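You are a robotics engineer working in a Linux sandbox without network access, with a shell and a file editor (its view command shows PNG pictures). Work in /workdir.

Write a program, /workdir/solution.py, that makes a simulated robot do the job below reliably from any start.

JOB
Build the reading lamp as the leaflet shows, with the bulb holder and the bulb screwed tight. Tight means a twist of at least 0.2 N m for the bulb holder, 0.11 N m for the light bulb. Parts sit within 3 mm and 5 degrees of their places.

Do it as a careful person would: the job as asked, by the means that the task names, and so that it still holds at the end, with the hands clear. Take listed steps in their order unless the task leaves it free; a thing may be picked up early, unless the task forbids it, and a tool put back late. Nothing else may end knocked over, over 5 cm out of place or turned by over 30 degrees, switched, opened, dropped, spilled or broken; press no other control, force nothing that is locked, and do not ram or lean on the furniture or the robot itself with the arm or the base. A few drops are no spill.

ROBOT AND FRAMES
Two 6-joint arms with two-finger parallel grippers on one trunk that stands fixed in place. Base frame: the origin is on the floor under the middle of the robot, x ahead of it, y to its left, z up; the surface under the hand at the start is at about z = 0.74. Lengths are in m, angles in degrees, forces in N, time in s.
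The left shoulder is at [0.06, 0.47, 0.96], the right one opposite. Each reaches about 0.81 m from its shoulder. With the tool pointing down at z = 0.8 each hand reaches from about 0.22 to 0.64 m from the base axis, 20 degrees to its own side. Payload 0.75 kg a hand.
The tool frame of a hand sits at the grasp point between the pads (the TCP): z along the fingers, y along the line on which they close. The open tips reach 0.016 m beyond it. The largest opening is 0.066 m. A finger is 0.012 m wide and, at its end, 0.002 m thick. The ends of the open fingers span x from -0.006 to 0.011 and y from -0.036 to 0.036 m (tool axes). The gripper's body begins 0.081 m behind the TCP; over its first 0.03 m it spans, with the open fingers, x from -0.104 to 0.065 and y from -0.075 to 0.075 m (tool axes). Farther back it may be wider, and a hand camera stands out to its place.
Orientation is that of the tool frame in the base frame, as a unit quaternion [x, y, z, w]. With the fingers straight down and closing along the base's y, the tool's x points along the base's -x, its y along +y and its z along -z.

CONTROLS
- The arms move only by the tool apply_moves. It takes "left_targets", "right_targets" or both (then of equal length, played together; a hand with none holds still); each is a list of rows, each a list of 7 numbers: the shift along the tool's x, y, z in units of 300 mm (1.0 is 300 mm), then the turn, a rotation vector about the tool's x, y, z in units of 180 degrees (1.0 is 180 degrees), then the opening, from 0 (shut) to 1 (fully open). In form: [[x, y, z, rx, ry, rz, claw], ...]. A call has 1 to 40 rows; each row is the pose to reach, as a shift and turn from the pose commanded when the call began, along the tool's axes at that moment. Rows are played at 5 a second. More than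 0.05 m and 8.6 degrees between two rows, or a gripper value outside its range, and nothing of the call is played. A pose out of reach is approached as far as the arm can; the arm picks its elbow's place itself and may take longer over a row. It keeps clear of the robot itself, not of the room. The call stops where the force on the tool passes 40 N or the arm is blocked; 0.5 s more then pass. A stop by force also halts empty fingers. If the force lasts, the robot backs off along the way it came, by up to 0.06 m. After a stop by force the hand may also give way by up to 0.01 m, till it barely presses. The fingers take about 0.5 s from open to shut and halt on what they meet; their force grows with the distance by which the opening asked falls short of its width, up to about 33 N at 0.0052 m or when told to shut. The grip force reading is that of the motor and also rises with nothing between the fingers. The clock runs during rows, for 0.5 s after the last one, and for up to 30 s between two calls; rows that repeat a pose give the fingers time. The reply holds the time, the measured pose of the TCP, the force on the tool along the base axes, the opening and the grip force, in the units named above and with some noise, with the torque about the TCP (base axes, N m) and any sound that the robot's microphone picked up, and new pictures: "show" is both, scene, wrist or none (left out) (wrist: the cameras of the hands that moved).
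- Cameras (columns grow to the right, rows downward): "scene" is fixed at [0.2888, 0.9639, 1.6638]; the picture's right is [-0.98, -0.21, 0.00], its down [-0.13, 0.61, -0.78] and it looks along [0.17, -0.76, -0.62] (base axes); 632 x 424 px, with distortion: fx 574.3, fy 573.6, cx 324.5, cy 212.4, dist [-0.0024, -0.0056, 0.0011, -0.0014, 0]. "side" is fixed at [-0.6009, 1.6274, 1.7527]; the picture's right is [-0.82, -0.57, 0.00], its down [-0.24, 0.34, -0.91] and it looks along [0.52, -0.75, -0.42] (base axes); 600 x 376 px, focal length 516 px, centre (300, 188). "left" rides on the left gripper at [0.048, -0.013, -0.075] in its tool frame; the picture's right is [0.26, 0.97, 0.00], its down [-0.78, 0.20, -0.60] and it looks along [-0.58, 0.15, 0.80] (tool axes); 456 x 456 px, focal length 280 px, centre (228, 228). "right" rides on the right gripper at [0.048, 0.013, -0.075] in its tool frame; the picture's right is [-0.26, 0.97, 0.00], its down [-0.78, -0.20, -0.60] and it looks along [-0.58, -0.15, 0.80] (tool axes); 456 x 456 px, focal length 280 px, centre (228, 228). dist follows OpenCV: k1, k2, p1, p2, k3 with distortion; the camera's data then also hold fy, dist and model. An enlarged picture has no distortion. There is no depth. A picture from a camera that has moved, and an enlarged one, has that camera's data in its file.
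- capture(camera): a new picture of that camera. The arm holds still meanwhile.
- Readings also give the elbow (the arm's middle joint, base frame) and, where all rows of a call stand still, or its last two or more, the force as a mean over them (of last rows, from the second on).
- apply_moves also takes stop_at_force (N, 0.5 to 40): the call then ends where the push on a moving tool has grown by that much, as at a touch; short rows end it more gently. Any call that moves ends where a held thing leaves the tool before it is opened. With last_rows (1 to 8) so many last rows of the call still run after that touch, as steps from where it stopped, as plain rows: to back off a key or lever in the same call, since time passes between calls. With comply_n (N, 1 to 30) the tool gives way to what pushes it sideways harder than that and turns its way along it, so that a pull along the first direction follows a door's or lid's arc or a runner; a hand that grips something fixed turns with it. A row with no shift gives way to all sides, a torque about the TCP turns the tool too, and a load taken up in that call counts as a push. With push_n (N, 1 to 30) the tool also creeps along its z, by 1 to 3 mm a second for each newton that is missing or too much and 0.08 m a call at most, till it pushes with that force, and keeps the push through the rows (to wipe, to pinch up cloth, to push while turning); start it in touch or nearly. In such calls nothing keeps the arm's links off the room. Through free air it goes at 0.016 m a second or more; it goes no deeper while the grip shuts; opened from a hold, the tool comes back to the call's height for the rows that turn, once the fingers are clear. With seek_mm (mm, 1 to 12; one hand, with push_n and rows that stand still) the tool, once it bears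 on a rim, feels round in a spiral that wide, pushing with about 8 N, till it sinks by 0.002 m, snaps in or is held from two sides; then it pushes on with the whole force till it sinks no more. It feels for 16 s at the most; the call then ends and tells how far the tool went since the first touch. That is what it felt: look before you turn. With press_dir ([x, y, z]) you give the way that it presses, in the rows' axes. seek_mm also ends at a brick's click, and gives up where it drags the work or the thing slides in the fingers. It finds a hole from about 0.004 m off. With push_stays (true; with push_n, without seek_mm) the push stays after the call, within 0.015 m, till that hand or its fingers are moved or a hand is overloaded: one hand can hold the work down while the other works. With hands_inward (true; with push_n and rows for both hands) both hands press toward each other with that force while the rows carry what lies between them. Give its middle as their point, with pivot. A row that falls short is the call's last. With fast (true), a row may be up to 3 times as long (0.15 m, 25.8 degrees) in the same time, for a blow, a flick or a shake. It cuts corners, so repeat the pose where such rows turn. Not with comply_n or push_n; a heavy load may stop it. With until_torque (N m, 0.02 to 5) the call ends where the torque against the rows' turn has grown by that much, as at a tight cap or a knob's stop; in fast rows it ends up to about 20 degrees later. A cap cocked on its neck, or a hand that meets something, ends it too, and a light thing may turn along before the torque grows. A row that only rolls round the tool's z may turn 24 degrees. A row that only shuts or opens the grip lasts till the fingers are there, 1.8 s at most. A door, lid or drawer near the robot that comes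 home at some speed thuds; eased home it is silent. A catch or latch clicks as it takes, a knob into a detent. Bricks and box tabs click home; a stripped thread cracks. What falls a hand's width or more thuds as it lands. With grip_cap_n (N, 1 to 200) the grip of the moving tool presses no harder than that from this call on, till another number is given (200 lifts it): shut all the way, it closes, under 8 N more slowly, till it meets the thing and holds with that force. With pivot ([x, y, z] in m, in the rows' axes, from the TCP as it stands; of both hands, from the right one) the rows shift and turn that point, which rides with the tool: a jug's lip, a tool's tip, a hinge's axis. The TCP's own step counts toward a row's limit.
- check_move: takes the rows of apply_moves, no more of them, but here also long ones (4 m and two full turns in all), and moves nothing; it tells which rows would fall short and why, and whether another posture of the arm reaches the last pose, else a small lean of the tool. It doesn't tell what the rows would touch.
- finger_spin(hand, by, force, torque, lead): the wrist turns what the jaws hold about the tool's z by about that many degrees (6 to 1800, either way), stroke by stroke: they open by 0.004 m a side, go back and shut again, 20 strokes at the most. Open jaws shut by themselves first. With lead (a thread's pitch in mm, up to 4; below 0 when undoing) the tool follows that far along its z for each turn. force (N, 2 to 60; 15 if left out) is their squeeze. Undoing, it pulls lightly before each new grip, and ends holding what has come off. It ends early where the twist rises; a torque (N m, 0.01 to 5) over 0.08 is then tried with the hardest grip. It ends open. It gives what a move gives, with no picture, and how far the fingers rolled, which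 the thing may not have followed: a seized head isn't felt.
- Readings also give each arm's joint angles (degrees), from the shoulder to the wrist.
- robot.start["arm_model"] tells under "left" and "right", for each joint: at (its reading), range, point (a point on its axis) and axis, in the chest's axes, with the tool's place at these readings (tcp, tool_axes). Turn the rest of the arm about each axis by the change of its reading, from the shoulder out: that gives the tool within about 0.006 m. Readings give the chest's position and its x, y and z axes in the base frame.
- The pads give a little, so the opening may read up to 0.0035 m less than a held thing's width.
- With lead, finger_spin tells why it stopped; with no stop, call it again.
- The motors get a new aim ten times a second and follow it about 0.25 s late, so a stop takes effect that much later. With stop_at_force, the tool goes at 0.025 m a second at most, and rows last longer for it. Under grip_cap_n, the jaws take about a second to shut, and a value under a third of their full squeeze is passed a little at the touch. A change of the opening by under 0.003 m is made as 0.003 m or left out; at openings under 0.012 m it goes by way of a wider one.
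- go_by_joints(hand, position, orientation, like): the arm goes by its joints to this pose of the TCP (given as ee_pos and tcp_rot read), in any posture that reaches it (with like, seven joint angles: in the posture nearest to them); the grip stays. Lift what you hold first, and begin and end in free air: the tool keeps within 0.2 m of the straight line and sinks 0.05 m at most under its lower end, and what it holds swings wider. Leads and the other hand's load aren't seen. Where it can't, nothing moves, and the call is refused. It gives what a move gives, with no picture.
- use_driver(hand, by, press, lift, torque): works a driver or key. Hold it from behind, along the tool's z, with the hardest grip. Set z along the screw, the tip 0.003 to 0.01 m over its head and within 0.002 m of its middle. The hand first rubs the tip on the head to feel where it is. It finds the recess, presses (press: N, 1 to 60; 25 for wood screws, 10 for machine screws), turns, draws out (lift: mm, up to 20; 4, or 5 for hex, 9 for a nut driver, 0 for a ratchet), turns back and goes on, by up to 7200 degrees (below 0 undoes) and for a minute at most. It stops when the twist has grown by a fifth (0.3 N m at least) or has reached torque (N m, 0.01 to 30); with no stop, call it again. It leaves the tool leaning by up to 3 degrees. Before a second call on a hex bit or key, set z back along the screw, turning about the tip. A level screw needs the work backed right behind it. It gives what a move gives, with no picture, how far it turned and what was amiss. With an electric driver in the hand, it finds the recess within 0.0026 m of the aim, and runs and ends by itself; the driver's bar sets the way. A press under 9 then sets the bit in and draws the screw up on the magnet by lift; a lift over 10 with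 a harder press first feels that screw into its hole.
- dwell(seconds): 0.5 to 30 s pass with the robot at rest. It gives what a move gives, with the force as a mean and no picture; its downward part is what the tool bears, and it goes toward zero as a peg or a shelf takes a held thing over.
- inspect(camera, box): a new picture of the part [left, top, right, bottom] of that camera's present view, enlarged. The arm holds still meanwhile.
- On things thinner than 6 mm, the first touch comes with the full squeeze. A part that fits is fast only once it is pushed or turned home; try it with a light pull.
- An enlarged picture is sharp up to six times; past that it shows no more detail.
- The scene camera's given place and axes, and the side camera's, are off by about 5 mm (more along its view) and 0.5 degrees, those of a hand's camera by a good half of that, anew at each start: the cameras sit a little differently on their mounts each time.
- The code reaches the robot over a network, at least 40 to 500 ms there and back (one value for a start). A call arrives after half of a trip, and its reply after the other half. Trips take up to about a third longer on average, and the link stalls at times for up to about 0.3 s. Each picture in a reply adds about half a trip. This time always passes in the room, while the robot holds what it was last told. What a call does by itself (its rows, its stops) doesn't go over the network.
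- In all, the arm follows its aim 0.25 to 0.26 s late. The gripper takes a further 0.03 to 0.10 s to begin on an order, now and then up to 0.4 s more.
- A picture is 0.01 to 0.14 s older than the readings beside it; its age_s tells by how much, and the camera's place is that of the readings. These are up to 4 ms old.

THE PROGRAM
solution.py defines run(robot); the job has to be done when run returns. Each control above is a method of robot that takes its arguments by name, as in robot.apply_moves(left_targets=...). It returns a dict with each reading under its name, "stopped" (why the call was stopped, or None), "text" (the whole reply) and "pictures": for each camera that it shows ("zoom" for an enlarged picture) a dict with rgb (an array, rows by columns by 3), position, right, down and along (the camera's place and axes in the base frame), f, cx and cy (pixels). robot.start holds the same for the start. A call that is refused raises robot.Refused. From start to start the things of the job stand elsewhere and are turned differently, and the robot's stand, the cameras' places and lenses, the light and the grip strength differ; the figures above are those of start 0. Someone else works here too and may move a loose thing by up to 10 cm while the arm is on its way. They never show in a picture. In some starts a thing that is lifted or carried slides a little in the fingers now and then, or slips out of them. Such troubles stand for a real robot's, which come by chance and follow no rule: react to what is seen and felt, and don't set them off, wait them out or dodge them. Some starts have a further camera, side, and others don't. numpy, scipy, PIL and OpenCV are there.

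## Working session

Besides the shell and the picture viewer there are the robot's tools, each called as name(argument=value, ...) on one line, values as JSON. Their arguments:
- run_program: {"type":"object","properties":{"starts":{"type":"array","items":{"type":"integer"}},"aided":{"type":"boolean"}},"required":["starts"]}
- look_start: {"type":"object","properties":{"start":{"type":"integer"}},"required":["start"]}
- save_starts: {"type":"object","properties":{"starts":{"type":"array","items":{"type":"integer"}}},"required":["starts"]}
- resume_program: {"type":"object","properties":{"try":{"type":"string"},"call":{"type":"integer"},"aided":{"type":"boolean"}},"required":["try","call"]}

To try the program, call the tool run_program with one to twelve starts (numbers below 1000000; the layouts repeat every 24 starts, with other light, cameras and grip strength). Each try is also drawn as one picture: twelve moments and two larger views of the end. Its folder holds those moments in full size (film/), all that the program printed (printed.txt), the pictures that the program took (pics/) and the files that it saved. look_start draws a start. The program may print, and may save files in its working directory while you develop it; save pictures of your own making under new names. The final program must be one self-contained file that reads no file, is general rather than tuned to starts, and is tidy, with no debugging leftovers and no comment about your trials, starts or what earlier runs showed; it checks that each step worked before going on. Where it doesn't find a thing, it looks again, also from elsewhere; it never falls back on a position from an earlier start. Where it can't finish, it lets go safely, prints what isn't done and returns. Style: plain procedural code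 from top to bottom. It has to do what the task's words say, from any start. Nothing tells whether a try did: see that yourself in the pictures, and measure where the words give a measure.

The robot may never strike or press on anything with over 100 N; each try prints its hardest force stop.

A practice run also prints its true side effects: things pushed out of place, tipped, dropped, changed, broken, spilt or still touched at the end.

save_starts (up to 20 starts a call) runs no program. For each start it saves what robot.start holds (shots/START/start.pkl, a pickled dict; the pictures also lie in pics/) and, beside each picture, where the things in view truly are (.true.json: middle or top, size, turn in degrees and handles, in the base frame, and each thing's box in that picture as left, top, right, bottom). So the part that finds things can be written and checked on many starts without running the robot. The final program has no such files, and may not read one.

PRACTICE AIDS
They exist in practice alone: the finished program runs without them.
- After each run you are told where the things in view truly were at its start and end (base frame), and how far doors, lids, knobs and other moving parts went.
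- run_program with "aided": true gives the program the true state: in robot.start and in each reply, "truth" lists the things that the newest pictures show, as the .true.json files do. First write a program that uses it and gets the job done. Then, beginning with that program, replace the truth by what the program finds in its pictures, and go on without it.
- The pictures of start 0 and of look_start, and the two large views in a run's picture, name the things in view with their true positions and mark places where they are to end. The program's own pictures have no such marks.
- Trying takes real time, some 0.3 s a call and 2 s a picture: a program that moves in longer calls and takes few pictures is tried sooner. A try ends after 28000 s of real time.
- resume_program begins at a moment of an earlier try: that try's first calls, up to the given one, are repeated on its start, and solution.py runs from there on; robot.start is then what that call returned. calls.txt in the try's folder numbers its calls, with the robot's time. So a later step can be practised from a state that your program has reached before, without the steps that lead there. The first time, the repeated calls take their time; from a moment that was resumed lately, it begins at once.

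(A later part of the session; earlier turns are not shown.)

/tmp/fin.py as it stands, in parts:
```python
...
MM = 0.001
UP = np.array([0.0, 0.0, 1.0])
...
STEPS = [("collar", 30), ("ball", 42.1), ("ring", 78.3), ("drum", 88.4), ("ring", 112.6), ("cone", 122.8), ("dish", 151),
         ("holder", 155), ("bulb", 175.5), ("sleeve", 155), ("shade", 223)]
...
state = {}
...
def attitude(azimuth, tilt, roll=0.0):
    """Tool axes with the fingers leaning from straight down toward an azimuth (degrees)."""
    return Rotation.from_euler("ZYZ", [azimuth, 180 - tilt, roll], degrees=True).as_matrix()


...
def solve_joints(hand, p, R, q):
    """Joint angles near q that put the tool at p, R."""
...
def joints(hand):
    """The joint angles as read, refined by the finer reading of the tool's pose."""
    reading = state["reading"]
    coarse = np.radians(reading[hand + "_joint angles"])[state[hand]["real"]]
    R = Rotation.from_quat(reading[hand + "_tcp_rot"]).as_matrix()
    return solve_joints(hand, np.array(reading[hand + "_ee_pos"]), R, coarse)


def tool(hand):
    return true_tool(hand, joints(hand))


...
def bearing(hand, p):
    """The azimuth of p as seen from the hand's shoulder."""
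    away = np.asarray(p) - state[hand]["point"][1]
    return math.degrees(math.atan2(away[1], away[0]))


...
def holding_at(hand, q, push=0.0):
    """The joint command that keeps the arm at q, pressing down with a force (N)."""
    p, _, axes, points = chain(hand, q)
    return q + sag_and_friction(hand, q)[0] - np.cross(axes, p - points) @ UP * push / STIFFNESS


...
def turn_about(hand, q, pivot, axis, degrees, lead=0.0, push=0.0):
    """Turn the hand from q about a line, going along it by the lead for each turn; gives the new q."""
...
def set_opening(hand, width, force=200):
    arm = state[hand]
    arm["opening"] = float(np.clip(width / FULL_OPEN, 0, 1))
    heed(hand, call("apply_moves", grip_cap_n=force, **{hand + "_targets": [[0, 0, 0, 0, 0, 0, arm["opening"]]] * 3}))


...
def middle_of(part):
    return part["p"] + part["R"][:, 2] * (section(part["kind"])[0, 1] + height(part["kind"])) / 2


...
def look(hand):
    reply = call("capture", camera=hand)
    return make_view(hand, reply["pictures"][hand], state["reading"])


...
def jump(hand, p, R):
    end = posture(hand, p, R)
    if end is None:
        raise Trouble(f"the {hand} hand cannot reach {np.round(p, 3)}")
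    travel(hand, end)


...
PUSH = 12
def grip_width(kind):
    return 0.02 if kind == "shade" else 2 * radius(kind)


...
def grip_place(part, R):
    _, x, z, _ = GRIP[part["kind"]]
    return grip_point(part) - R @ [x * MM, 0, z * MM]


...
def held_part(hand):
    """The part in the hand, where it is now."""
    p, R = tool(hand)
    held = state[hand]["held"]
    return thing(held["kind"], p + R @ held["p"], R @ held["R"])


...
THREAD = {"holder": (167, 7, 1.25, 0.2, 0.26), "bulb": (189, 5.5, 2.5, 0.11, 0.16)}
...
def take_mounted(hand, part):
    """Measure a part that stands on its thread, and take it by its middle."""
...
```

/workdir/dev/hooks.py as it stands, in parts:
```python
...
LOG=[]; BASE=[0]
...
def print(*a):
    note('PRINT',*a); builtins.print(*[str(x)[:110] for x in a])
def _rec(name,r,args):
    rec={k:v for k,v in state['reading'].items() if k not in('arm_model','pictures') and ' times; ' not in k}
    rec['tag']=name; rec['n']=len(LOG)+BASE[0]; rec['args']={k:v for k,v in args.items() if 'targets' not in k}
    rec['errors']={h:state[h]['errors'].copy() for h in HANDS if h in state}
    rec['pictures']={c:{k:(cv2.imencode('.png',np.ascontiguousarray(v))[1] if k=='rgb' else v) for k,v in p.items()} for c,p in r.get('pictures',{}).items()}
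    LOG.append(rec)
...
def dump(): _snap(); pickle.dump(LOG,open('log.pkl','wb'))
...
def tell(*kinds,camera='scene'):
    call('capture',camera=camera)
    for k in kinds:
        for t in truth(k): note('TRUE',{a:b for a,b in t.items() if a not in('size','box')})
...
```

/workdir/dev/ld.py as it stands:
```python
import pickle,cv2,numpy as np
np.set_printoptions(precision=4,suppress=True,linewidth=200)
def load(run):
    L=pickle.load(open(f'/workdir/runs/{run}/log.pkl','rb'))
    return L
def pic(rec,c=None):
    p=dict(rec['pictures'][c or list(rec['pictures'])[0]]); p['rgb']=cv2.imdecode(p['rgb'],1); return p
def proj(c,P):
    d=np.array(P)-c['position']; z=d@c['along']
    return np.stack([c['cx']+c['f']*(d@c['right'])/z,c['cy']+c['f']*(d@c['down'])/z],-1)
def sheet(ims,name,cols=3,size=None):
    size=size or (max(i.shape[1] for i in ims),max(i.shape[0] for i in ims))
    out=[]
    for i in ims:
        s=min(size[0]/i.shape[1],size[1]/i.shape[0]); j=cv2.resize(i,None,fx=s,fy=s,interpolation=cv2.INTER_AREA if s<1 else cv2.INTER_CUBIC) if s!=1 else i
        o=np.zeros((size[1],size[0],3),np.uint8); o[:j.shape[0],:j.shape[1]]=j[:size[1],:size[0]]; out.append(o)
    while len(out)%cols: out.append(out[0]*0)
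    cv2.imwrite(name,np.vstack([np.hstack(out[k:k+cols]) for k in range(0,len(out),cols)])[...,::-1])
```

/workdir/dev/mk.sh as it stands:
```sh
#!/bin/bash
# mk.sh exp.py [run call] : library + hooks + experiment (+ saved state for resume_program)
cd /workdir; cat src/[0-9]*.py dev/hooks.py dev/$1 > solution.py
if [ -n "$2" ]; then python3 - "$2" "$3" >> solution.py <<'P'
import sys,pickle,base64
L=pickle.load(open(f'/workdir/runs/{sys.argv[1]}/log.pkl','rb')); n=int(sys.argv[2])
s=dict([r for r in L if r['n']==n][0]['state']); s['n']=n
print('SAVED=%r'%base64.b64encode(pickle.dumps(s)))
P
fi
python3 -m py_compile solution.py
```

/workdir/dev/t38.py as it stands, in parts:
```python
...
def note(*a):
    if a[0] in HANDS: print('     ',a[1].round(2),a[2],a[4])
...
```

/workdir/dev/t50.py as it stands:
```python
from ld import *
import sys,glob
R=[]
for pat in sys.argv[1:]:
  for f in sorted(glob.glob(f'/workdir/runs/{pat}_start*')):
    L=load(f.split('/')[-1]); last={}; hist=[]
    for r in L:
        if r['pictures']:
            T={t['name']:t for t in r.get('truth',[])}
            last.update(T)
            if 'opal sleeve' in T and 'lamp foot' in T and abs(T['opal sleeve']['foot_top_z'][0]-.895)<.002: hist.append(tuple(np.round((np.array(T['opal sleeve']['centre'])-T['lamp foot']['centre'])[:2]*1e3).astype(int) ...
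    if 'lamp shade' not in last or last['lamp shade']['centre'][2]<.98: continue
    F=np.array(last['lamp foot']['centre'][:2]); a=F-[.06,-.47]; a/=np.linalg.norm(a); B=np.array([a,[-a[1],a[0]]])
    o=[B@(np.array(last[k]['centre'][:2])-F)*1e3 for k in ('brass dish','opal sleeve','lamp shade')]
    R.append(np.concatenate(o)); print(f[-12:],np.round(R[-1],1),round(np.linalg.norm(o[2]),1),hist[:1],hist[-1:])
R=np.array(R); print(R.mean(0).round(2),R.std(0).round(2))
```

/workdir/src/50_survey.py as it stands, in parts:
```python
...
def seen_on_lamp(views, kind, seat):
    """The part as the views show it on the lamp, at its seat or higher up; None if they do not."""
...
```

run_program(starts=[124,125,126,127,128,129,130,131,132,133,134,135], aided=true)

```text
start 124: the program ran to its end; ended at 1432 s after 752 calls; force stops 1, the hardest at 40 N; side effects: none; picture: runs/046_start124/film.png
truly, at the start (base frame, m): lamp foot middle [0.565, -0.093, 0.823], turned -104.0 degrees; brass collar middle [0.569, 0.21, 0.752], turned -5.0 degrees; cherry ball middle [0.676, 0.291, 0.764], turned -5.0 degrees; brass ring middle [0.469, 0.218, 0.751], turned -5.0 degrees; marble drum middle [0.668, 0.202, 0.758], turned -5.0 degrees; brass ring middle [0.576, 0.3, 0.751], turned -5.0 degrees; cherry cone middle [0.476, 0.308, 0.76], turned -5.0 degrees; brass dish middle [0.451, -0.34, 0.753], turned 9.0 degrees; opal sleeve middle [0.53, -0.328, 0.794], turned 9.0 degrees; lamp shade middle [0.65, -0.359, 0.775], turned 9.0 degrees; bulb holder middle [0.541, -0.427, 0.763], turned 9.0 degrees; light bulb middle [0.477, -0.437, 0.779], turned 9.0 degrees; grey bead tray middle [0.572, 0.255, 0.747], turned -95.0 degrees; divider middle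 [0.385, 0.543, 0.784], turned -90.0 degrees; spindle middle [0.495, 0.54, 0.796], turned 0.0 degrees
truly, at the end (base frame, m): lamp foot middle [0.287, -0.086, 0.823], turned -81.0 degrees; brass collar middle [0.288, -0.086, 0.776], turned -53.0 degrees; cherry ball middle [0.287, -0.085, 0.8], turned -60.0 degrees; brass ring middle [0.287, -0.085, 0.823], turned -54.0 degrees; marble drum middle [0.287, -0.085, 0.84], turned -56.0 degrees; brass ring middle [0.286, -0.085, 0.858], turned -62.0 degrees; cherry cone middle [0.287, -0.086, 0.877], turned -60.0 degrees; brass dish middle [0.286, -0.086, 0.898], turned 40.0 degrees; opal sleeve middle [0.287, -0.085, 0.943], turned 49.0 degrees; lamp shade middle [0.287, -0.086, 0.991], turned 57.0 degrees; bulb holder middle [0.287, -0.086, 0.912], turned 54.0 degrees; light bulb middle [0.287, -0.086, 0.945], turned 58.0 degrees; divider middle [0.385, 0.543, 0.784], turned -90.0 degrees; divider middle [0.385, 0.591, 0.784], turned -90.0 degrees; spindle middle [0.495, 0.54, 0.796], turned 0.0 degrees; spindle middle [0.495, 0.59, 0.796], turned 0.0 degrees
Looking again, as the right arm stopped in row 2 (right hand): the force on the tool passed its limit at 40 N 
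The lamp is built: the holder bore a twist of 0.29 N m, the bulb 0.19 N m.

start 125: the program ran to its end; ended at 1349 s after 790 calls; force stops 0; side effects: none; picture: runs/046_start125/film.png
truly, at the start (base frame, m): lamp foot middle [0.553, -0.064, 0.823], turned -89.0 degrees; brass collar middle [0.568, 0.174, 0.752], turned -1.0 degrees; cherry ball middle [0.669, 0.262, 0.764], turned -1.0 degrees; brass ring middle [0.468, 0.176, 0.751], turned -1.0 degrees; marble drum middle [0.668, 0.172, 0.758], turned -1.0 degrees; brass ring middle [0.569, 0.264, 0.751], turned -1.0 degrees; cherry cone middle [0.469, 0.266, 0.76], turned -1.0 degrees; brass dish middle [0.453, -0.317, 0.753], turned 2.0 degrees; opal sleeve middle [0.533, -0.314, 0.794], turned 2.0 degrees; lamp shade middle [0.648, -0.361, 0.775], turned 2.0 degrees; bulb holder middle [0.532, -0.415, 0.763], turned 2.0 degrees; light bulb middle [0.467, -0.417, 0.779], turned 2.0 degrees; grey bead tray middle [0.568, 0.219, 0.747], turned -91.0 degrees; grey shade tray middle [0.57, -0.363, 0.752], turned -88.0 degrees; divider middle [0.385, 0.543, 0.784], turned -90.0 degrees; spindle middle [0.495, 0.54, 0.796], turned 0.0 degrees
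truly, at the end (base frame, m): lamp foot middle [0.308, -0.098, 0.823], turned -71.0 degrees; brass collar middle [0.307, -0.098, 0.776], turned -38.0 degrees; cherry ball middle [0.307, -0.097, 0.8], turned -51.0 degrees; brass ring middle [0.307, -0.098, 0.823], turned -25.0 degrees; marble drum middle [0.307, -0.098, 0.84], turned -53.0 degrees; brass ring middle [0.307, -0.098, 0.858], turned -52.0 degrees; cherry cone middle [0.307, -0.097, 0.877], turned -46.0 degrees; brass dish middle [0.307, -0.097, 0.898], turned 31.0 degrees; opal sleeve middle [0.308, -0.098, 0.943], turned 41.0 degrees; lamp shade middle [0.308, -0.097, 0.991], turned 46.0 degrees; bulb holder middle [0.308, -0.098, 0.912], turned 48.0 degrees; light bulb middle [0.308, -0.098, 0.945], turned 35.0 degrees; divider middle [0.385, 0.543, 0.784], turned -90.0 degrees; divider middle [0.385, 0.591, 0.784], turned -90.0 degrees; spindle middle [0.495, 0.54, 0.796], turned 0.0 degrees; divider middle [0.385, 0.639, 0.784], turned -90.0 degrees
Looking again, as the drum is no longer where it was seen.
The lamp is built: the holder bore a twist of 0.26 N m, the bulb 0.16 N m.

start 126: the program ran to its end; ended at 1247 s after 752 calls; force stops 0; side effects: none; picture: runs/046_start126/film.png
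truly, at the start (base frame, m): lamp foot middle [0.545, -0.053, 0.823], turned -85.0 degrees; brass collar middle [0.573, 0.194, 0.752], turned 3.0 degrees; cherry ball middle [0.668, 0.29, 0.764], turned 3.0 degrees; brass ring middle [0.474, 0.189, 0.751], turned 3.0 degrees; marble drum middle [0.673, 0.2, 0.758], turned 3.0 degrees; brass ring middle [0.568, 0.284, 0.751], turned 3.0 degrees; cherry cone middle [0.469, 0.278, 0.76], turned 3.0 degrees; brass dish middle [0.458, -0.311, 0.753], turned -2.0 degrees; opal sleeve middle [0.538, -0.313, 0.794], turned -2.0 degrees; lamp shade middle [0.65, -0.366, 0.775], turned -2.0 degrees; bulb holder middle [0.53, -0.413, 0.763], turned -2.0 degrees; light bulb middle [0.466, -0.411, 0.779], turned -2.0 degrees; grey shade tray middle [0.572, -0.364, 0.752], turned -92.0 degrees
truly, at the end (base frame, m): lamp foot middle [0.303, -0.089, 0.823], turned -61.0 degrees; brass collar middle [0.303, -0.089, 0.776], turned -37.0 degrees; cherry ball middle [0.303, -0.089, 0.8], turned -47.0 degrees; brass ring middle [0.303, -0.089, 0.823], turned -28.0 degrees; marble drum middle [0.302, -0.089, 0.84], turned -41.0 degrees; brass ring middle [0.302, -0.088, 0.858], turned -46.0 degrees; cherry cone middle [0.303, -0.088, 0.877], turned -43.0 degrees; brass dish middle [0.302, -0.088, 0.898], turned 49.0 degrees; opal sleeve middle [0.303, -0.088, 0.943], turned 38.0 degrees; lamp shade middle [0.304, -0.087, 0.991], turned 46.0 degrees; bulb holder middle [0.303, -0.089, 0.912], turned 30.0 degrees; light bulb middle [0.303, -0.089, 0.945], turned 38.0 degrees; divider middle [0.385, 0.543, 0.784], turned -90.0 degrees; brass finial middle [0.275, 0.53, 0.754], turned 0.0 degrees; divider middle [0.385, 0.591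, 0.784], turned -90.0 degrees; brass finial middle [0.275, 0.58, 0.754], turned 0.0 degrees
The lamp is built: the holder bore a twist of 0.26 N m, the bulb 0.30 N m.

start 127: the program ran to its end; ended at 1580 s after 744 calls; force stops 0; side effects: none; picture: runs/046_start127/film.png
truly, at the start (base frame, m): lamp foot middle [0.569, -0.103, 0.823], turned -96.0 degrees; brass collar middle [0.569, 0.2, 0.752], turned 10.0 degrees; cherry ball middle [0.652, 0.306, 0.764], turned 10.0 degrees; brass ring middle [0.471, 0.183, 0.751], turned 10.0 degrees; marble drum middle [0.667, 0.218, 0.758], turned 10.0 degrees; brass ring middle [0.553, 0.289, 0.751], turned 10.0 degrees; cherry cone middle [0.455, 0.272, 0.76], turned 10.0 degrees; brass dish middle [0.455, -0.349, 0.753], turned 2.0 degrees; opal sleeve middle [0.535, -0.345, 0.794], turned 2.0 degrees; lamp shade middle [0.65, -0.39, 0.775], turned 2.0 degrees; bulb holder middle [0.534, -0.445, 0.763], turned 2.0 degrees; light bulb middle [0.469, -0.448, 0.779], turned 2.0 degrees; grey bead tray middle [0.561, 0.245, 0.747], turned -80.0 degrees
truly, at the end (base frame, m): lamp foot middle [0.293, -0.092, 0.823], turned -69.0 degrees; brass collar middle [0.292, -0.092, 0.776], turned -31.0 degrees; cherry ball middle [0.293, -0.091, 0.8], turned -43.0 degrees; brass ring middle [0.293, -0.092, 0.823], turned -24.0 degrees; marble drum middle [0.293, -0.092, 0.84], turned -37.0 degrees; brass ring middle [0.293, -0.092, 0.858], turned -41.0 degrees; cherry cone middle [0.293, -0.092, 0.877], turned -34.0 degrees; brass dish middle [0.293, -0.092, 0.898], turned 37.0 degrees; opal sleeve middle [0.293, -0.092, 0.943], turned 46.0 degrees; lamp shade middle [0.293, -0.091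, 0.991], turned 53.0 degrees; bulb holder middle [0.293, -0.092, 0.912], turned 50.0 degrees; light bulb middle [0.293, -0.092, 0.945], turned 63.0 degrees; divider middle [0.385, 0.543, 0.784], turned -90.0 degrees; brass finial middle [0.275, 0.53, 0.754], turned 0.0 degrees; divider middle [0.385, 0.591, 0.784], turned -90.0 degrees; brass finial middle [0.275, 0.58, 0.754], turned 0.0 degrees
The lamp is built: the holder bore a twist of 0.27 N m, the bulb 0.17 N m.

start 128: the simulator could not run this start; take another

start 129: the simulator could not run this start; take another

start 130: the program ran to its end; ended at 1360 s after 755 calls; force stops 0; side effects: none; picture: runs/046_start130/film.png
truly, at the start (base frame, m): lamp foot middle [0.558, -0.023, 0.823], turned -117.0 degrees; brass collar middle [0.578, 0.181, 0.752], turned -6.0 degrees; cherry ball middle [0.686, 0.26, 0.764], turned -6.0 degrees; brass ring middle [0.478, 0.191, 0.751], turned -6.0 degrees; marble drum middle [0.677, 0.171, 0.758], turned -6.0 degrees; brass ring middle [0.587, 0.27, 0.751], turned -6.0 degrees; cherry cone middle [0.487, 0.28, 0.76], turned -6.0 degrees; brass dish middle [0.451, -0.344, 0.753], turned 8.0 degrees; opal sleeve middle [0.531, -0.332, 0.794], turned 8.0 degrees; lamp shade middle [0.649, -0.366, 0.775], turned 8.0 degrees; bulb holder middle [0.539, -0.432, 0.763], turned 8.0 degrees; light bulb middle [0.475, -0.441, 0.779], turned 8.0 degrees; grey bead tray middle [0.582, 0.225, 0.747], turned -96.0 degrees; divider middle [0.385, 0.543, 0.784], turned -90.0 degrees
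truly, at the end (base frame, m): lamp foot middle [0.308, -0.099, 0.823], turned -106.0 degrees; brass collar middle [0.308, -0.099, 0.776], turned -54.0 degrees; cherry ball middle [0.309, -0.099, 0.8], turned -58.0 degrees; brass ring middle [0.309, -0.099, 0.858], turned -48.0 degrees; marble drum middle [0.309, -0.099, 0.84], turned -58.0 degrees; brass ring middle [0.309, -0.099, 0.823], turned -59.0 degrees; cherry cone middle [0.309, -0.099, 0.877], turned -62.0 degrees; brass dish middle [0.309, -0.099, 0.898], turned 28.0 degrees; opal sleeve middle [0.309, -0.098, 0.943], turned 47.0 degrees; lamp shade middle [0.309, -0.099, 0.991], turned 53.0 degrees; bulb holder middle [0.308, -0.099, 0.912], turned 30.0 degrees; light bulb middle [0.308, -0.099, 0.945], turned 60.0 degrees; divider middle [0.385, 0.543, 0.784], turned -90.0 degrees; brass finial middle [0.275, 0.53, 0.754], turned 0.0 degrees; divider middle [0.385, 0.591, 0.784], turned -90.0 degrees; brass finial middle [0.275, 0.58, 0.754], turned 0.0 degrees
Again, as the right arm fell short.
Looking again, as the collar is no longer where it was seen.
The lamp is built: the holder bore a twist of 0.45 N m, the bulb 0.17 N m.

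start 131: the program ran to its end; ended at 1358 s after 759 calls; force stops 0; side effects: none; picture: runs/046_start131/film.png
truly, at the start (base frame, m): lamp foot middle [0.56, -0.034, 0.823], turned -112.0 degrees; brass collar middle [0.556, 0.179, 0.752], turned -9.0 degrees; cherry ball middle [0.67, 0.251, 0.764], turned -9.0 degrees; brass ring middle [0.458, 0.196, 0.751], turned -9.0 degrees; marble drum middle [0.655, 0.163, 0.758], turned -9.0 degrees; brass ring middle [0.571, 0.268, 0.751], turned -9.0 degrees; cherry cone middle [0.472, 0.284, 0.76], turned -9.0 degrees; brass dish middle [0.455, -0.347, 0.753], turned 6.0 degrees; opal sleeve middle [0.535, -0.338, 0.794], turned 6.0 degrees; lamp shade middle [0.653, -0.376, 0.775], turned 6.0 degrees; bulb holder middle [0.54, -0.438, 0.763], turned 6.0 degrees; light bulb middle [0.476, -0.445, 0.779], turned 6.0 degrees; grey bead tray middle [0.564, 0.224, 0.747], turned -99.0 degrees
truly, at the end (base frame, m): lamp foot middle [0.294, -0.092, 0.823], turned -99.0 degrees; brass collar middle [0.294, -0.091, 0.776], turned -51.0 degrees; cherry ball middle [0.294, -0.091, 0.8], turned -62.0 degrees; brass ring middle [0.294, -0.091, 0.858], turned -53.0 degrees; marble drum middle [0.294, -0.091, 0.84], turned -59.0 degrees; brass ring middle [0.294, -0.091, 0.823], turned -63.0 degrees; cherry cone middle [0.294, -0.091, 0.877], turned -63.0 degrees; brass dish middle [0.294, -0.091, 0.898], turned 41.0 degrees; opal sleeve middle [0.294, -0.091, 0.943], turned 49.0 degrees; lamp shade middle [0.294, -0.091, 0.991], turned 55.0 degrees; bulb holder middle [0.294, -0.092, 0.912], turned 39.0 degrees; light bulb middle [0.294, -0.092, 0.945], turned 61.0 degrees; divider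 middle [0.385, 0.543, 0.784], turned -90.0 degrees; brass finial middle [0.275, 0.53, 0.754], turned 0.0 degrees; divider middle [0.385, 0.591, 0.784], turned -90.0 degrees; brass finial middle [0.275, 0.58, 0.754], turned 0.0 degrees
The lamp is built: the holder bore a twist of 0.30 N m, the bulb 0.21 N m.

start 132: the program ran to its end; ended at 1273 s after 758 calls; force stops 0; side effects: none; picture: runs/046_start132/film.png
truly, at the start (base frame, m): lamp foot middle [0.566, -0.119, 0.823], turned -95.0 degrees; brass collar middle [0.56, 0.197, 0.752], turned 5.0 degrees; cherry ball middle [0.652, 0.295, 0.764], turned 5.0 degrees; brass ring middle [0.46, 0.189, 0.751], turned 5.0 degrees; marble drum middle [0.659, 0.205, 0.758], turned 5.0 degrees; brass ring middle [0.552, 0.287, 0.751], turned 5.0 degrees; cherry cone middle [0.453, 0.278, 0.76], turned 5.0 degrees; brass dish middle [0.465, -0.303, 0.753], turned -5.0 degrees; opal sleeve middle [0.545, -0.31, 0.794], turned -5.0 degrees; lamp shade middle [0.653, -0.369, 0.775], turned -5.0 degrees; bulb holder middle [0.532, -0.409, 0.763], turned -5.0 degrees; light bulb middle [0.467, -0.404, 0.779], turned -5.0 degrees; grey bead tray middle [0.556, 0.242, 0.747], turned -85.0 degrees
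truly, at the end (base frame, m): lamp foot middle [0.284, -0.077, 0.823], turned -67.0 degrees; brass collar middle [0.284, -0.077, 0.776], turned -37.0 degrees; cherry ball middle [0.284, -0.077, 0.8], turned -50.0 degrees; brass ring middle [0.284, -0.077, 0.858], turned -35.0 degrees; marble drum middle [0.285, -0.077, 0.84], turned -46.0 degrees; brass ring middle [0.284, -0.078, 0.823], turned -48.0 degrees; cherry cone middle [0.285, -0.077, 0.877], turned -46.0 degrees; brass dish middle [0.284, -0.077, 0.898], turned 22.0 degrees; opal sleeve middle [0.284, -0.077, 0.943], turned 37.0 degrees; lamp shade middle [0.284, -0.076, 0.991], turned 45.0 degrees; bulb holder middle [0.284, -0.077, 0.912], turned 17.0 degrees; light bulb middle [0.284, -0.077, 0.945], turned 38.0 degrees; divider middle [0.385, 0.543, 0.784], turned -90.0 degrees; brass finial middle [0.275, 0.53, 0.754], turned 0.0 degrees; divider middle [0.385, 0.591, 0.784], turned -90.0 degrees; brass finial middle [0.275, 0.58, 0.754], turned 0.0 degrees
The lamp is built: the holder bore a twist of 0.30 N m, the bulb 0.37 N m.

start 133: the program ran to its end; ended at 1380 s after 781 calls; force stops 0; side effects: none; picture: runs/046_start133/film.png
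truly, at the start (base frame, m): lamp foot middle [0.543, -0.025, 0.823], turned -114.0 degrees; brass collar middle [0.559, 0.17, 0.752], turned -6.0 degrees; cherry ball middle [0.667, 0.249, 0.764], turned -6.0 degrees; brass ring middle [0.459, 0.18, 0.751], turned -6.0 degrees; marble drum middle [0.658, 0.16, 0.758], turned -6.0 degrees; brass ring middle [0.568, 0.259, 0.751], turned -6.0 degrees; cherry cone middle [0.468, 0.269, 0.76], turned -6.0 degrees; brass dish middle [0.466, -0.35, 0.753], turned 1.0 degrees; opal sleeve middle [0.546, -0.349, 0.794], turned 1.0 degrees; lamp shade middle [0.659, -0.398, 0.775], turned 1.0 degrees; bulb holder middle [0.542, -0.449, 0.763], turned 1.0 degrees; light bulb middle [0.477, -0.45, 0.779], turned 1.0 degrees; grey bead tray middle [0.563, 0.215, 0.747], turned -96.0 degrees
truly, at the end (base frame, m): lamp foot middle [0.301, -0.098, 0.823], turned -103.0 degrees; brass collar middle [0.3, -0.097, 0.776], turned -47.0 degrees; cherry ball middle [0.3, -0.098, 0.8], turned -57.0 degrees; brass ring middle [0.301, -0.098, 0.823], turned -41.0 degrees; marble drum middle [0.3, -0.098, 0.84], turned -54.0 degrees; brass ring middle [0.301, -0.098, 0.858], turned -57.0 degrees; cherry cone middle [0.301, -0.098, 0.877], turned -58.0 degrees; brass dish middle [0.301, -0.098, 0.898], turned 35.0 degrees; opal sleeve middle [0.301, -0.098, 0.943], turned 46.0 degrees; lamp shade middle [0.3, -0.098, 0.991], turned 46.0 degrees; bulb holder middle [0.301, -0.098, 0.912], turned 34.0 degrees; light bulb middle [0.301, -0.098, 0.945], turned 50.0 degrees; divider middle [0.385, 0.543, 0.784], turned -90.0 degrees; brass finial middle [0.275, 0.53, 0.754], turned 0.0 degrees; divider middle [0.385, 0.591, 0.784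], turned -90.0 degrees; spindle middle [0.495, 0.54, 0.796], turned 0.0 degrees
Looking again, as the right arm stopped in row 5 (right hand): the held thing left the tool; the commanded pos
The lamp is built: the holder bore a twist of 0.27 N m, the bulb 0.18 N m.

start 134: the program ran to its end; ended at 1399 s after 756 calls; force stops 0; side effects: none; picture: runs/046_start134/film.png
truly, at the start (base frame, m): lamp foot middle [0.553, -0.03, 0.823], turned -108.0 degrees; brass collar middle [0.569, 0.175, 0.752], turned 5.0 degrees; cherry ball middle [0.661, 0.273, 0.764], turned 5.0 degrees; brass ring middle [0.469, 0.166, 0.751], turned 5.0 degrees; marble drum middle [0.669, 0.183, 0.758], turned 5.0 degrees; brass ring middle [0.561, 0.264, 0.751], turned 5.0 degrees; cherry cone middle [0.462, 0.256, 0.76], turned 5.0 degrees; brass dish middle [0.455, -0.3, 0.753], turned 0.0 degrees; opal sleeve middle [0.535, -0.3, 0.794], turned 0.0 degrees; lamp shade middle [0.648, -0.35, 0.775], turned 0.0 degrees; bulb holder middle [0.53, -0.4, 0.763], turned 0.0 degrees; light bulb middle [0.465, -0.4, 0.779], turned 0.0 degrees; grey bead tray middle [0.565, 0.219, 0.747], turned -85.0 degrees; grey shade tray middle [0.57, -0.35, 0.752], turned -90.0 degrees
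truly, at the end (base frame, m): lamp foot middle [0.287, -0.094, 0.823], turned -103.0 degrees; brass collar middle [0.287, -0.095, 0.776], turned -39.0 degrees; cherry ball middle [0.287, -0.094, 0.8], turned -54.0 degrees; brass ring middle [0.287, -0.094, 0.858], turned -38.0 degrees; marble drum middle [0.287, -0.093, 0.84], turned -49.0 degrees; brass ring middle [0.287, -0.094, 0.823], turned -51.0 degrees; cherry cone middle [0.287, -0.093, 0.877], turned -49.0 degrees; brass dish middle [0.287, -0.094, 0.898], turned 22.0 degrees; opal sleeve middle [0.287, -0.095, 0.943], turned 39.0 degrees; lamp shade middle [0.286, -0.095, 0.991], turned 47.0 degrees; bulb holder middle [0.287, -0.094, 0.912], turned 24.0 degrees; light bulb middle [0.287, -0.094, 0.945], turned 42.0 degrees; divider middle [0.385, 0.543, 0.784], turned -90.0 degrees; brass finial middle [0.275, 0.53, 0.754], turned 0.0 degrees; divider middle [0.385, 0.591, 0.784], turned -90.0 degrees; spindle middle [0.495, 0.54, 0.796], turned 0.0 degrees
The lamp is built: the holder bore a twist of 0.31 N m, the bulb 0.16 N m.

start 135: the program ran to its end; ended at 1239 s after 737 calls; force stops 0; side effects: none; picture: runs/046_start135/film.png
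truly, at the start (base frame, m): lamp foot middle [0.544, -0.113, 0.823], turned -90.0 degrees; brass collar middle [0.557, 0.171, 0.752], turned 1.0 degrees; cherry ball middle [0.654, 0.264, 0.764], turned 1.0 degrees; brass ring middle [0.457, 0.169, 0.751], turned 1.0 degrees; marble drum middle [0.656, 0.174, 0.758], turned 1.0 degrees; brass ring middle [0.554, 0.261, 0.751], turned 1.0 degrees; cherry cone middle [0.454, 0.259, 0.76], turned 1.0 degrees; brass dish middle [0.476, -0.304, 0.753], turned 0.0 degrees; opal sleeve middle [0.556, -0.304, 0.794], turned 0.0 degrees; lamp shade middle [0.669, -0.354, 0.775], turned 0.0 degrees; bulb holder middle [0.55, -0.404, 0.763], turned 0.0 degrees; light bulb middle [0.485, -0.404, 0.779], turned 0.0 degrees; grey shade tray middle [0.591, -0.354, 0.752], turned -90.0 degrees; grey bead tray middle [0.555, 0.216, 0.747], turned -89.0 degrees
truly, at the end (base frame, m): lamp foot middle [0.291, -0.087, 0.823], turned -61.0 degrees; brass collar middle [0.291, -0.087, 0.776], turned -33.0 degrees; cherry ball middle [0.291, -0.086, 0.8], turned -51.0 degrees; brass ring middle [0.291, -0.086, 0.823], turned -30.0 degrees; marble drum middle [0.291, -0.086, 0.84], turned -43.0 degrees; brass ring middle [0.29, -0.086, 0.858], turned -48.0 degrees; cherry cone middle [0.291, -0.086, 0.877], turned -41.0 degrees; brass dish middle [0.291, -0.086, 0.898], turned 41.0 degrees; opal sleeve middle [0.291, -0.086, 0.943], turned 40.0 degrees; lamp shade middle [0.291, -0.087, 0.991], turned 48.0 degrees; bulb holder middle [0.291, -0.087, 0.912], turned 16.0 degrees; light bulb middle [0.291, -0.087, 0.945], turned 43.0 degrees; spindle middle [0.495, 0.54, 0.796], turned 0.0 degrees; grey shade tray middle [0.591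, -0.354, 0.752], turned -90.0 degrees; spindle holder middle [0.495, 0.615, 0.751], turned -90.0 degrees; grey bead tray middle [0.555, 0.216, 0.747], turned -89.0 degrees
The lamp is built: the holder bore a twist of 0.30 N m, the bulb 0.24 N m.
```

```bash
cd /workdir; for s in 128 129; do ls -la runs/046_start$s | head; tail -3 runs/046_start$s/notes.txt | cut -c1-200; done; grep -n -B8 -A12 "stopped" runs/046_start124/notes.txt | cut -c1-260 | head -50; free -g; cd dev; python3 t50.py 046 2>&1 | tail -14
```

```text
total 140
drwxr-xr-x   4 agent agent  4096 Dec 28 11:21 .
drwxr-xr-x 119 agent agent  4096 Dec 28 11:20 ..
drwxr-xr-x   2 agent agent 20480 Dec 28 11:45 .link
-rw-r--r--   1 agent agent  8777 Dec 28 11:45 notes.txt
drwxr-xr-x   2 agent agent 12288 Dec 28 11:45 pics
-rw-r--r--   1 agent agent    59 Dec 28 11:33 printed.txt
-rw-r--r--   1 agent agent 84481 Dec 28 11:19 solution.py
  #401 stroke [-0.04  0.03 -0.    0.01  0.03  0.01  0.    0.    0.02  0.03  0.01  0.   -0.02  0.    0.    0.01] 0.0 [-0.0028  0.0013 -0.0005]
  #406 regrip 0.7274 [ 0.304  -0.0956  0.8988] [0.0003 0.0001 0.0004] [-0.5154 -0.1042]
  #427 stroke [ 0.   -0.03 -0.01  0.    0.02  0.06  0.    0.04  0.03  0.04 -0.03 -0.02  0.03  0.02  0.02  0.  ] 0.0 [-0.0033  0.0017 -0.0009]
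total 156
drwxr-xr-x   4 agent agent  4096 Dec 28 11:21 .
drwxr-xr-x 119 agent agent  4096 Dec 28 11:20 ..
drwxr-xr-x   2 agent agent 32768 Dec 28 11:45 .link
-rw-r--r--   1 agent agent  9090 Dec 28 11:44 notes.txt
drwxr-xr-x   2 agent agent 12288 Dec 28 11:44 pics
-rw-r--r--   1 agent agent   111 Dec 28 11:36 printed.txt
-rw-r--r--   1 agent agent 84481 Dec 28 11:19 solution.py
  #435 regrip 0.6947 [ 0.2923 -0.0879  0.9014] [ 0.0002 -0.0004  0.0007] [-0.128   0.0725]
  #454 stroke [ 0.    0.01  0.03 -0.01  0.02  0.05  0.03  0.01  0.04  0.04  0.01  0.03 -0.01  0.02 -0.01  0.03  0.06] 0.0 [-0.0015  0.0019 -0.0007]
  #459 regrip 0.6848 [ 0.2922 -0.0879  0.9005] [-0.0001 -0.0001  0.0007] [-0.2117 -0.1179]
118-  #419 stroke [ 0.01 -0.01  0.   -0.01  0.   -0.02 -0.02  0.01  0.02  0.    0.03  0.01  0.04  0.04  0.04  0.01 -0.03] 0.0 [-0.0019  0.0014 -0.0007]
119-  #424 regrip 0.7366 [ 0.2897 -0.0847  0.8995] [ 0.0002 -0.0004  0.0007] [-0.1028  0.0566]
120-  #446 stroke [-0.01  0.03 -0.05 -0.05 -0.04 -0.01  0.   -0.06  0.01  0.04  0.    0.02 -0.01  0.02  0.02 -0.04  0.03] 0.0 [-0.0015  0.0013 -0.0008]
121-  #451 regrip 0.7609 [ 0.2905 -0.0855  0.8988] [ 0.0008 -0.001   0.0009] [-0.1345  0.1971]
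122-  #471 stroke [-0.01 -0.03 -0.01  0.   -0.02 -0.02 -0.05 -0.02  0.03 -0.01  0.02  0.    0.02 -0.01  0.01  0.   -0.04] 0.0 [-0.0025  0.0017 -0.0007]
123-  #476 regrip 0.7187 [ 0.2901 -0.0856  0.8977] [-0.0003 -0.0003  0.0006] [-0.0797 -0.2841]
124-  #498 stroke [ 0.03 -0.04  0.   -0.06  0.01  0.   -0.03  0.02  0.01 -0.01  0.03 -0.01 -0.01  0.03  0.02 -0.01  0.04] 0.0 [-0.0022  0.0015 -0.0011]
125-  #503 regrip 0.7601 [ 0.2903 -0.0862  0.897 ] [ 0.0002 -0.0007  0.0012] [ 0.0107 -0.1236]
126:  #514 [stopped] apply_moves stopped in row 2 (right hand): the force on the tool passed its limit at 40 N (the readings are from after the stop); the commanded pose is now the measured one
127:  #514 PRINT Looking again, as the right arm stopped in row 2 (right hand): the force on the tool passed its limit at 40 N (the readings are from after the stop); the commanded pose is now the measured one.
128-  #514 MISHAP holder held 0.0242 [ 0.2907 -0.0857  0.9326] t 985.9
129-  #518 TRUE {'name': 'bulb holder', 'centre': [0.285, -0.083, 0.912], 'yaw': 73.0, 'tilt': 0, 'foot_top_z': [0.895, 0.929]}
130-  #518 TRUE {'name': 'lamp foot', 'centre': [0.285, -0.083, 0.823], 'yaw': -79.0, 'tilt': 0, 'foot_top_z': [0.74, 0.907]}
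131-  #521 lamp found [ 0.2908 -0.0857  0.7394]
132-  #524 lamp found [ 0.2908 -0.0844  0.7382]
133-  #524 on lamp holder 0.7668 [ 0.0001 -0.0001  0.0004] [-0.1162 -0.1011]
134-  #528 regrip 0.7699 [ 0.2897 -0.0871  0.8968] [-0.0009 -0.0011  0.0017] [-0.5009 -0.0008]
135-  #535 stroke [0.29 0.21 0.31] 0.0007 [-0.0006 -0.0004  0.0003]
136-  #536 screwed holder 0.29 0.06 0.1573
137-  #540 on lamp holder 0.6576 [ 0.0002 -0.0007  0.0018] [0.5926 0.1749]
138-  #540 ===== bulb
139-  #546 refit bulb 0.8676 [ 0.4813 -0.4394  0.7506] [-0.0001  0.0004  0.0006] [ 0. -0.  1.]
               total        used        free      shared  buff/cache   available
Mem:               3           0           3           0           0           3
Swap:              0           0           0
046_start124 [-0.5  0.9  0.9  0.5  0.   0. ] 0.0 [(0, 1)] [(0, 1)]
046_start125 [0.3 1.4 0.  0.  0.8 0.6] 1.0 [(0, 0)] [(0, 0)]
046_start126 [0.3 1.4 0.8 0.5 2.2 0.2] 2.2 [(0, 1)] [(0, 1)]
046_start127 [0.  0.  0.  0.  0.9 0.5] 1.0 [(0, 0)] [(0, 0)]
Traceback (most recent call last):
  File "/workdir/dev/t50.py", line 6, in <module>
    L=load(f.split('/')[-1]); last={}; hist=[]
  File "/workdir/dev/ld.py", line 4, in load
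    L=pickle.load(open(f'/workdir/runs/{run}/log.pkl','rb'))
                  ~~~~^^^^^^^^^^^^^^^^^^^^^^^^^^^^^^^^^^^^^
FileNotFoundError: [Errno 2] No such file or directory: '/workdir/runs/046_start128/log.pkl'
```

```bash
cd /workdir/dev && cat > t58.py <<'E'
from vz import *
run,a,b=sys.argv[1],int(sys.argv[2]),int(sys.argv[3])
L=load(run); state['solids']={}
for r in L:
    if a<=r['n']<=b and 'state' in r:
        state.update(r['state']); state['reading']=r
        p,R=tool('right'); q=joints('right')
        cmd=solve_joints('right',*state['right']['command'],q)
        print(r['n'],r['tag'][:5],r['t'],(p*1e3).round(1),r['right_wrist_force'],r['right_moment'],r['right_gripper_width'],np.degrees(q[5]).round(1),np.degrees(cmd-holding_at('right',q)).round(2))
E
python3 t58.py 046_start124 499 518; grep -h -B1 "force on the tool" ../runs/0{29,32,41,43}*/notes.txt | grep -v PRINT | cut -c1-150
```

```text
499 apply 955.9 [287.6 -85.2 932. ] [2.4, 1.7, -0.7] [-0.08, -0.06, 0.01] 0.0242 129.3 [-0.01  0.01 -0.02 -0.    0.01 -0.17]
500 apply 957.6 [287.6 -85.1 932.2] [1.8, 0.6, -1.4] [-0.01, -0.07, 0.02] 0.0463 129.4 [-0.02  0.01  0.03 -0.   -0.03 -0.18]
501 apply 962.0 [289.3 -84.9 933.7] [-0.6, -1.3, -1.1] [0.07, -0.05, -0.01] 0.0463 8.0 [ 0.09  0.07  0.18  0.07 -0.33 -0.38]
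502 apply 966.5 [288.3 -81.6 933.7] [3.2, 4.4, -0.4] [0.07, -0.16, -0.02] 0.0463 -115.1 [ 0.06 -0.4   0.63 -0.17 -0.38  0.02]
503 inspe 966.5 [288.3 -81.6 933.7] [3.2, 4.4, -0.4] [0.07, -0.16, -0.02] 0.0463 -115.1 [ 0.06 -0.4   0.63 -0.17 -0.38  0.02]
504 apply 969.3 [291.2 -85.6 933.9] [3.4, 3.5, 0.4] [-0.19, 0.03, 0.04] 0.0463 -115.6 [ 0.11  0.03  0.54  0.02 -0.37  0.11]
505 apply 971.3 [289.3 -86.1 931.9] [3.3, 5.1, 1.2] [-0.21, 0.12, 0.04] 0.0463 -115.4 [-0.07  0.01  0.16  0.03 -0.22 -0.06]
506 apply 973.1 [289.5 -85.2 932.3] [0.9, 1.9, -0.3] [-0.29, 0.03, -0.03] 0.0242 -115.4 [-0.06  0.01  0.25 -0.09 -0.11 -0.02]
507 apply 974.5 [289.4 -85.1 932.2] [-0.3, 1.7, 6.3] [-0.14, -0.09, 0.07] 0.0242 -111.1 [-0.06  1.62  0.88 -0.06 -0.    0.66]
508 apply 976.1 [289.7 -84.9 932. ] [0.1, 2.1, 6.9] [-0.1, 0.09, 0.02] 0.0242 -95.8 [-0.06  1.59  0.91 -0.09 -0.04  0.43]
509 apply 977.8 [290.3 -84.8 931.9] [-2.4, -1.4, 5.3] [0.18, -0.21, 0.06] 0.0242 -80.8 [-0.04  1.61  0.86 -0.08  0.06  0.46]
510 apply 979.4 [290.1 -84.  931.7] [-2.7, -2.8, 5.1] [0.29, -0.3, 0.03] 0.0242 -65.8 [-0.1   1.43  1.13 -0.19 -0.19  0.54]
511 apply 981.0 [290.5 -84.6 931.3] [-0.4, 0.6, 7.9] [0.13, 0.19, 0.06] 0.0242 -50.6 [-0.14  1.45  1.03 -0.03 -0.17  0.36]
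512 apply 982.7 [290.4 -85.  931.2] [-1.1, 1.7, 6.6] [-0.12, -0.1, 0.06] 0.0242 -35.5 [-0.17  1.44  1.03 -0.03 -0.26  0.27]
513 apply 984.3 [290.3 -85.2 931.2] [1.7, 1.7, 11.9] [0.03, 0.19, 0.24] 0.0242 -21.3 [-0.22  1.53  0.89 -0.01 -0.12  1.02]
514 apply 985.9 [290.7 -85.7 932.6] [-2.4, -2.6, 0.2] [0.18, -0.07, -0.15] 0.0242 -18.9 [-0. -0.  0.  0. -0. -0.]
515 apply 987.8 [290.2 -85.4 932.5] [0.6, 1.5, 1.3] [-0.23, 0.08, 0.03] 0.066 -19.6 [ 0.04 -0.03  0.02 -0.26 -0.03  0.68]
516 apply 990.4 [290.1 -85.8 959.8] [3.9, 4.6, 2.9] [-0.24, 0.12, 0.04] 0.066 -20.1 [ 0.02 -0.22 -0.18 -0.03  0.18  0.52]
517 apply 992.4 [289.9 -85.3 969.5] [3.8, 6.9, 2.8] [-0.17, 0.11, -0.02] 0.066 -20.5 [-0.01 -0.37  0.07 -0.1  -0.03  0.35]
518 captu 992.4 [289.9 -85.3 969.5] [3.8, 6.9, 2.8] [-0.17, 0.11, -0.02] 0.066 -20.5 [-0.01 -0.37  0.07 -0.1  -0.03  0.35]
  #462 regrip 0.7346 [ 0.3034 -0.0957  0.8945] [ 0.0002 -0.      0.0004] [-0.3242  0.3024]
  #479 [stopped] apply_moves stopped in row 2 (right hand): the force on the tool passed its limit at 40 N (the readings are from after the stop); the
--
  #444 regrip 0.7453 [ 0.2939 -0.0836  0.8991] [ 0.0001 -0.      0.0008] [-0.3066 -0.1075]
  #458 [stopped] apply_moves stopped in row 2 (right hand): the force on the tool passed its limit at 40 N (the readings are from after the stop); the
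--
  #447 regrip 0.7129 [ 0.296  -0.0897  0.8962] [ 0.0002 -0.0002  0.0007] [-0.4146 -0.146 ]
  #459 [stopped] apply_moves stopped in row 2 (right hand): the force on the tool passed its limit at 40 N (the readings are from after the stop); the
--
  #490 regrip 0.7181 [ 0.2834 -0.0838  0.8947] [-0.0011 -0.0001  0.0002] [-0.6088  0.0396]
  #508 [stopped] apply_moves stopped in row 2 (right hand): the force on the tool passed its limit at 40 N (the readings are from after the stop); the
```

```bash
cd /workdir/runs && for d in 046_start*; do echo -n "${d#046_start}: "; grep -B1 "screwed" $d/notes.txt | grep stroke | sed -E 's/.*stroke \[([^]]*)\] ([^ ]*) .*/\1/' | awk '{s="";for(i=(NF>9?NF-8:1);i<=NF;i++)s=s" "$i; printf "%s  |", s}'; echo; done; for d in 046_start*; do grep "screwed" $d/notes.txt | awk '{printf "%s %s base %s lvl %s | ", $3,$4,$5,$6}'; echo; done
```

```text
124:  0.29 0.21 0.31  | -0.04 0.01 -0.02 0.01 -0.05 -0.01 0.06 0.19 0.29  |
125:  0.08 0.13 0.16 0.17 0.2 0.2 0.16 0.26 0.26  | 0.02 0.13 0.2 0.16  |
126:  0.03 0.08 0.09 0.17 0.21 0.19 0.23 0.26 0.36  | 0.12 0.3 0.34  |
127:  0.05 0.04 0.1 0.14 0.2 0.14 0.21 0.27 0.29  | -0.04 0.08 0.11 0.17 0.21  |
128: 
129: 
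130:  0.15 0.12 0.14 0.18 0.25 0.26 0.22 0.45 0.5  | -0.04 -0.04 0.03 0. 0. 0.11 0.12 0.16 0.18  |
131:  0.09 0.05 0.14 0.17 0.2 0.24 0.25 0.3 0.37  | 0.11 0.21 0.21  |
132:  0.14 0.12 0.03 0.05 0.16 0.17 0.23 0.3 0.33  | -0.04 -0.05 0.09 0.14 0.14 0.38 0.37  |
133:  0.11 0.22 0.16 0.18 0.25 0.24 0.22 0.27 0.38  | 0.18 0.25  |
134:  0.02 0.09 0.07 0.17 0.17 0.21 0.25 0.31 0.32  | 0. 0.07 0.15 0.16 0.22  |
135:  0.01 0.03 0.08 0.11 0.16 0.17 0.25 0.3 0.33  | 0.01 0.08 0.06 0.08 0.11 0.15 0.24 0.35  |
holder 0.29 base 0.06 lvl 0.1573 | bulb 0.19 base 0.06 lvl 0.1753 | 
holder 0.26 base 0.01 lvl 0.155 | bulb 0.16 base 0.01 lvl 0.1754 | 
holder 0.26 base 0.04 lvl 0.1547 | bulb 0.3 base 0.04 lvl 0.1765 | 
holder 0.27 base 0.05 lvl 0.1545 | bulb 0.17 base 0.05 lvl 0.1763 | 


holder 0.455 base 0.025 lvl 0.1536 | bulb 0.165 base 0.025 lvl 0.1761 | 
holder 0.3 base 0.04 lvl 0.1546 | bulb 0.21 base 0.04 lvl 0.1765 | 
holder 0.3 base 0.07 lvl 0.1549 | bulb 0.37 base 0.07 lvl 0.1771 | 
holder 0.275 base 0.025 lvl 0.1542 | bulb 0.185 base 0.025 lvl 0.1749 | 
holder 0.31 base 0.06 lvl 0.1557 | bulb 0.16 base 0.06 lvl 0.1747 | 
holder 0.3 base 0.05 lvl 0.1535 | bulb 0.24 base 0.05 lvl 0.1747 | 
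```

```bash
cd /workdir/dev && cat > e33.py <<'E'
# measures the breakaway twist of holder and bulb after the program has tightened them
_tighten=tighten
def tighten(hand):
    kind=state[hand]['held']['kind']; seat=dict(STEPS)[kind]*MM
    _tighten(hand); first=state['twist'][kind]
    part=seen_on_lamp([look(hand)],kind,seat)
    tell(kind,'rod','holder')
    R=attitude(bearing(hand,part['p']),0)
    set_opening(hand,grip_width(kind)+0.024); jump(hand,grip_place(part,R)+UP*0.06,R); take_mounted(hand,part)
    q,pivot,axis=joints(hand),middle_of(held_part(hand)),-state['foot']['R'][:,2]; m=[]
    for i in range(36):
        q=turn_about(hand,q,pivot,axis,-1.5 if i<12 else -4,THREAD[kind][2]*MM,PUSH); m.append(state['reading'][hand+'_moment'][2])
    base=np.median(m[-10:]); note('UNDO',kind,'tightened to',first,'base',base,np.round(base-np.array(m),2))
    tell(kind,'rod','holder')
    if kind=='bulb': raise SystemExit
    state['twist'][kind]=0.0; _tighten(hand)
_run=run
def run(robot):
    try:
        state['reading']=dict(robot.start); _rec('start',robot.start,{}); LOG[0]['start']=dict(robot.start)
        _run(robot)
    except SystemExit: pass
    except Exception: traceback.print_exc()
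    finally: dump()
E
./mk.sh e33.py
```

```text
(no output)
```

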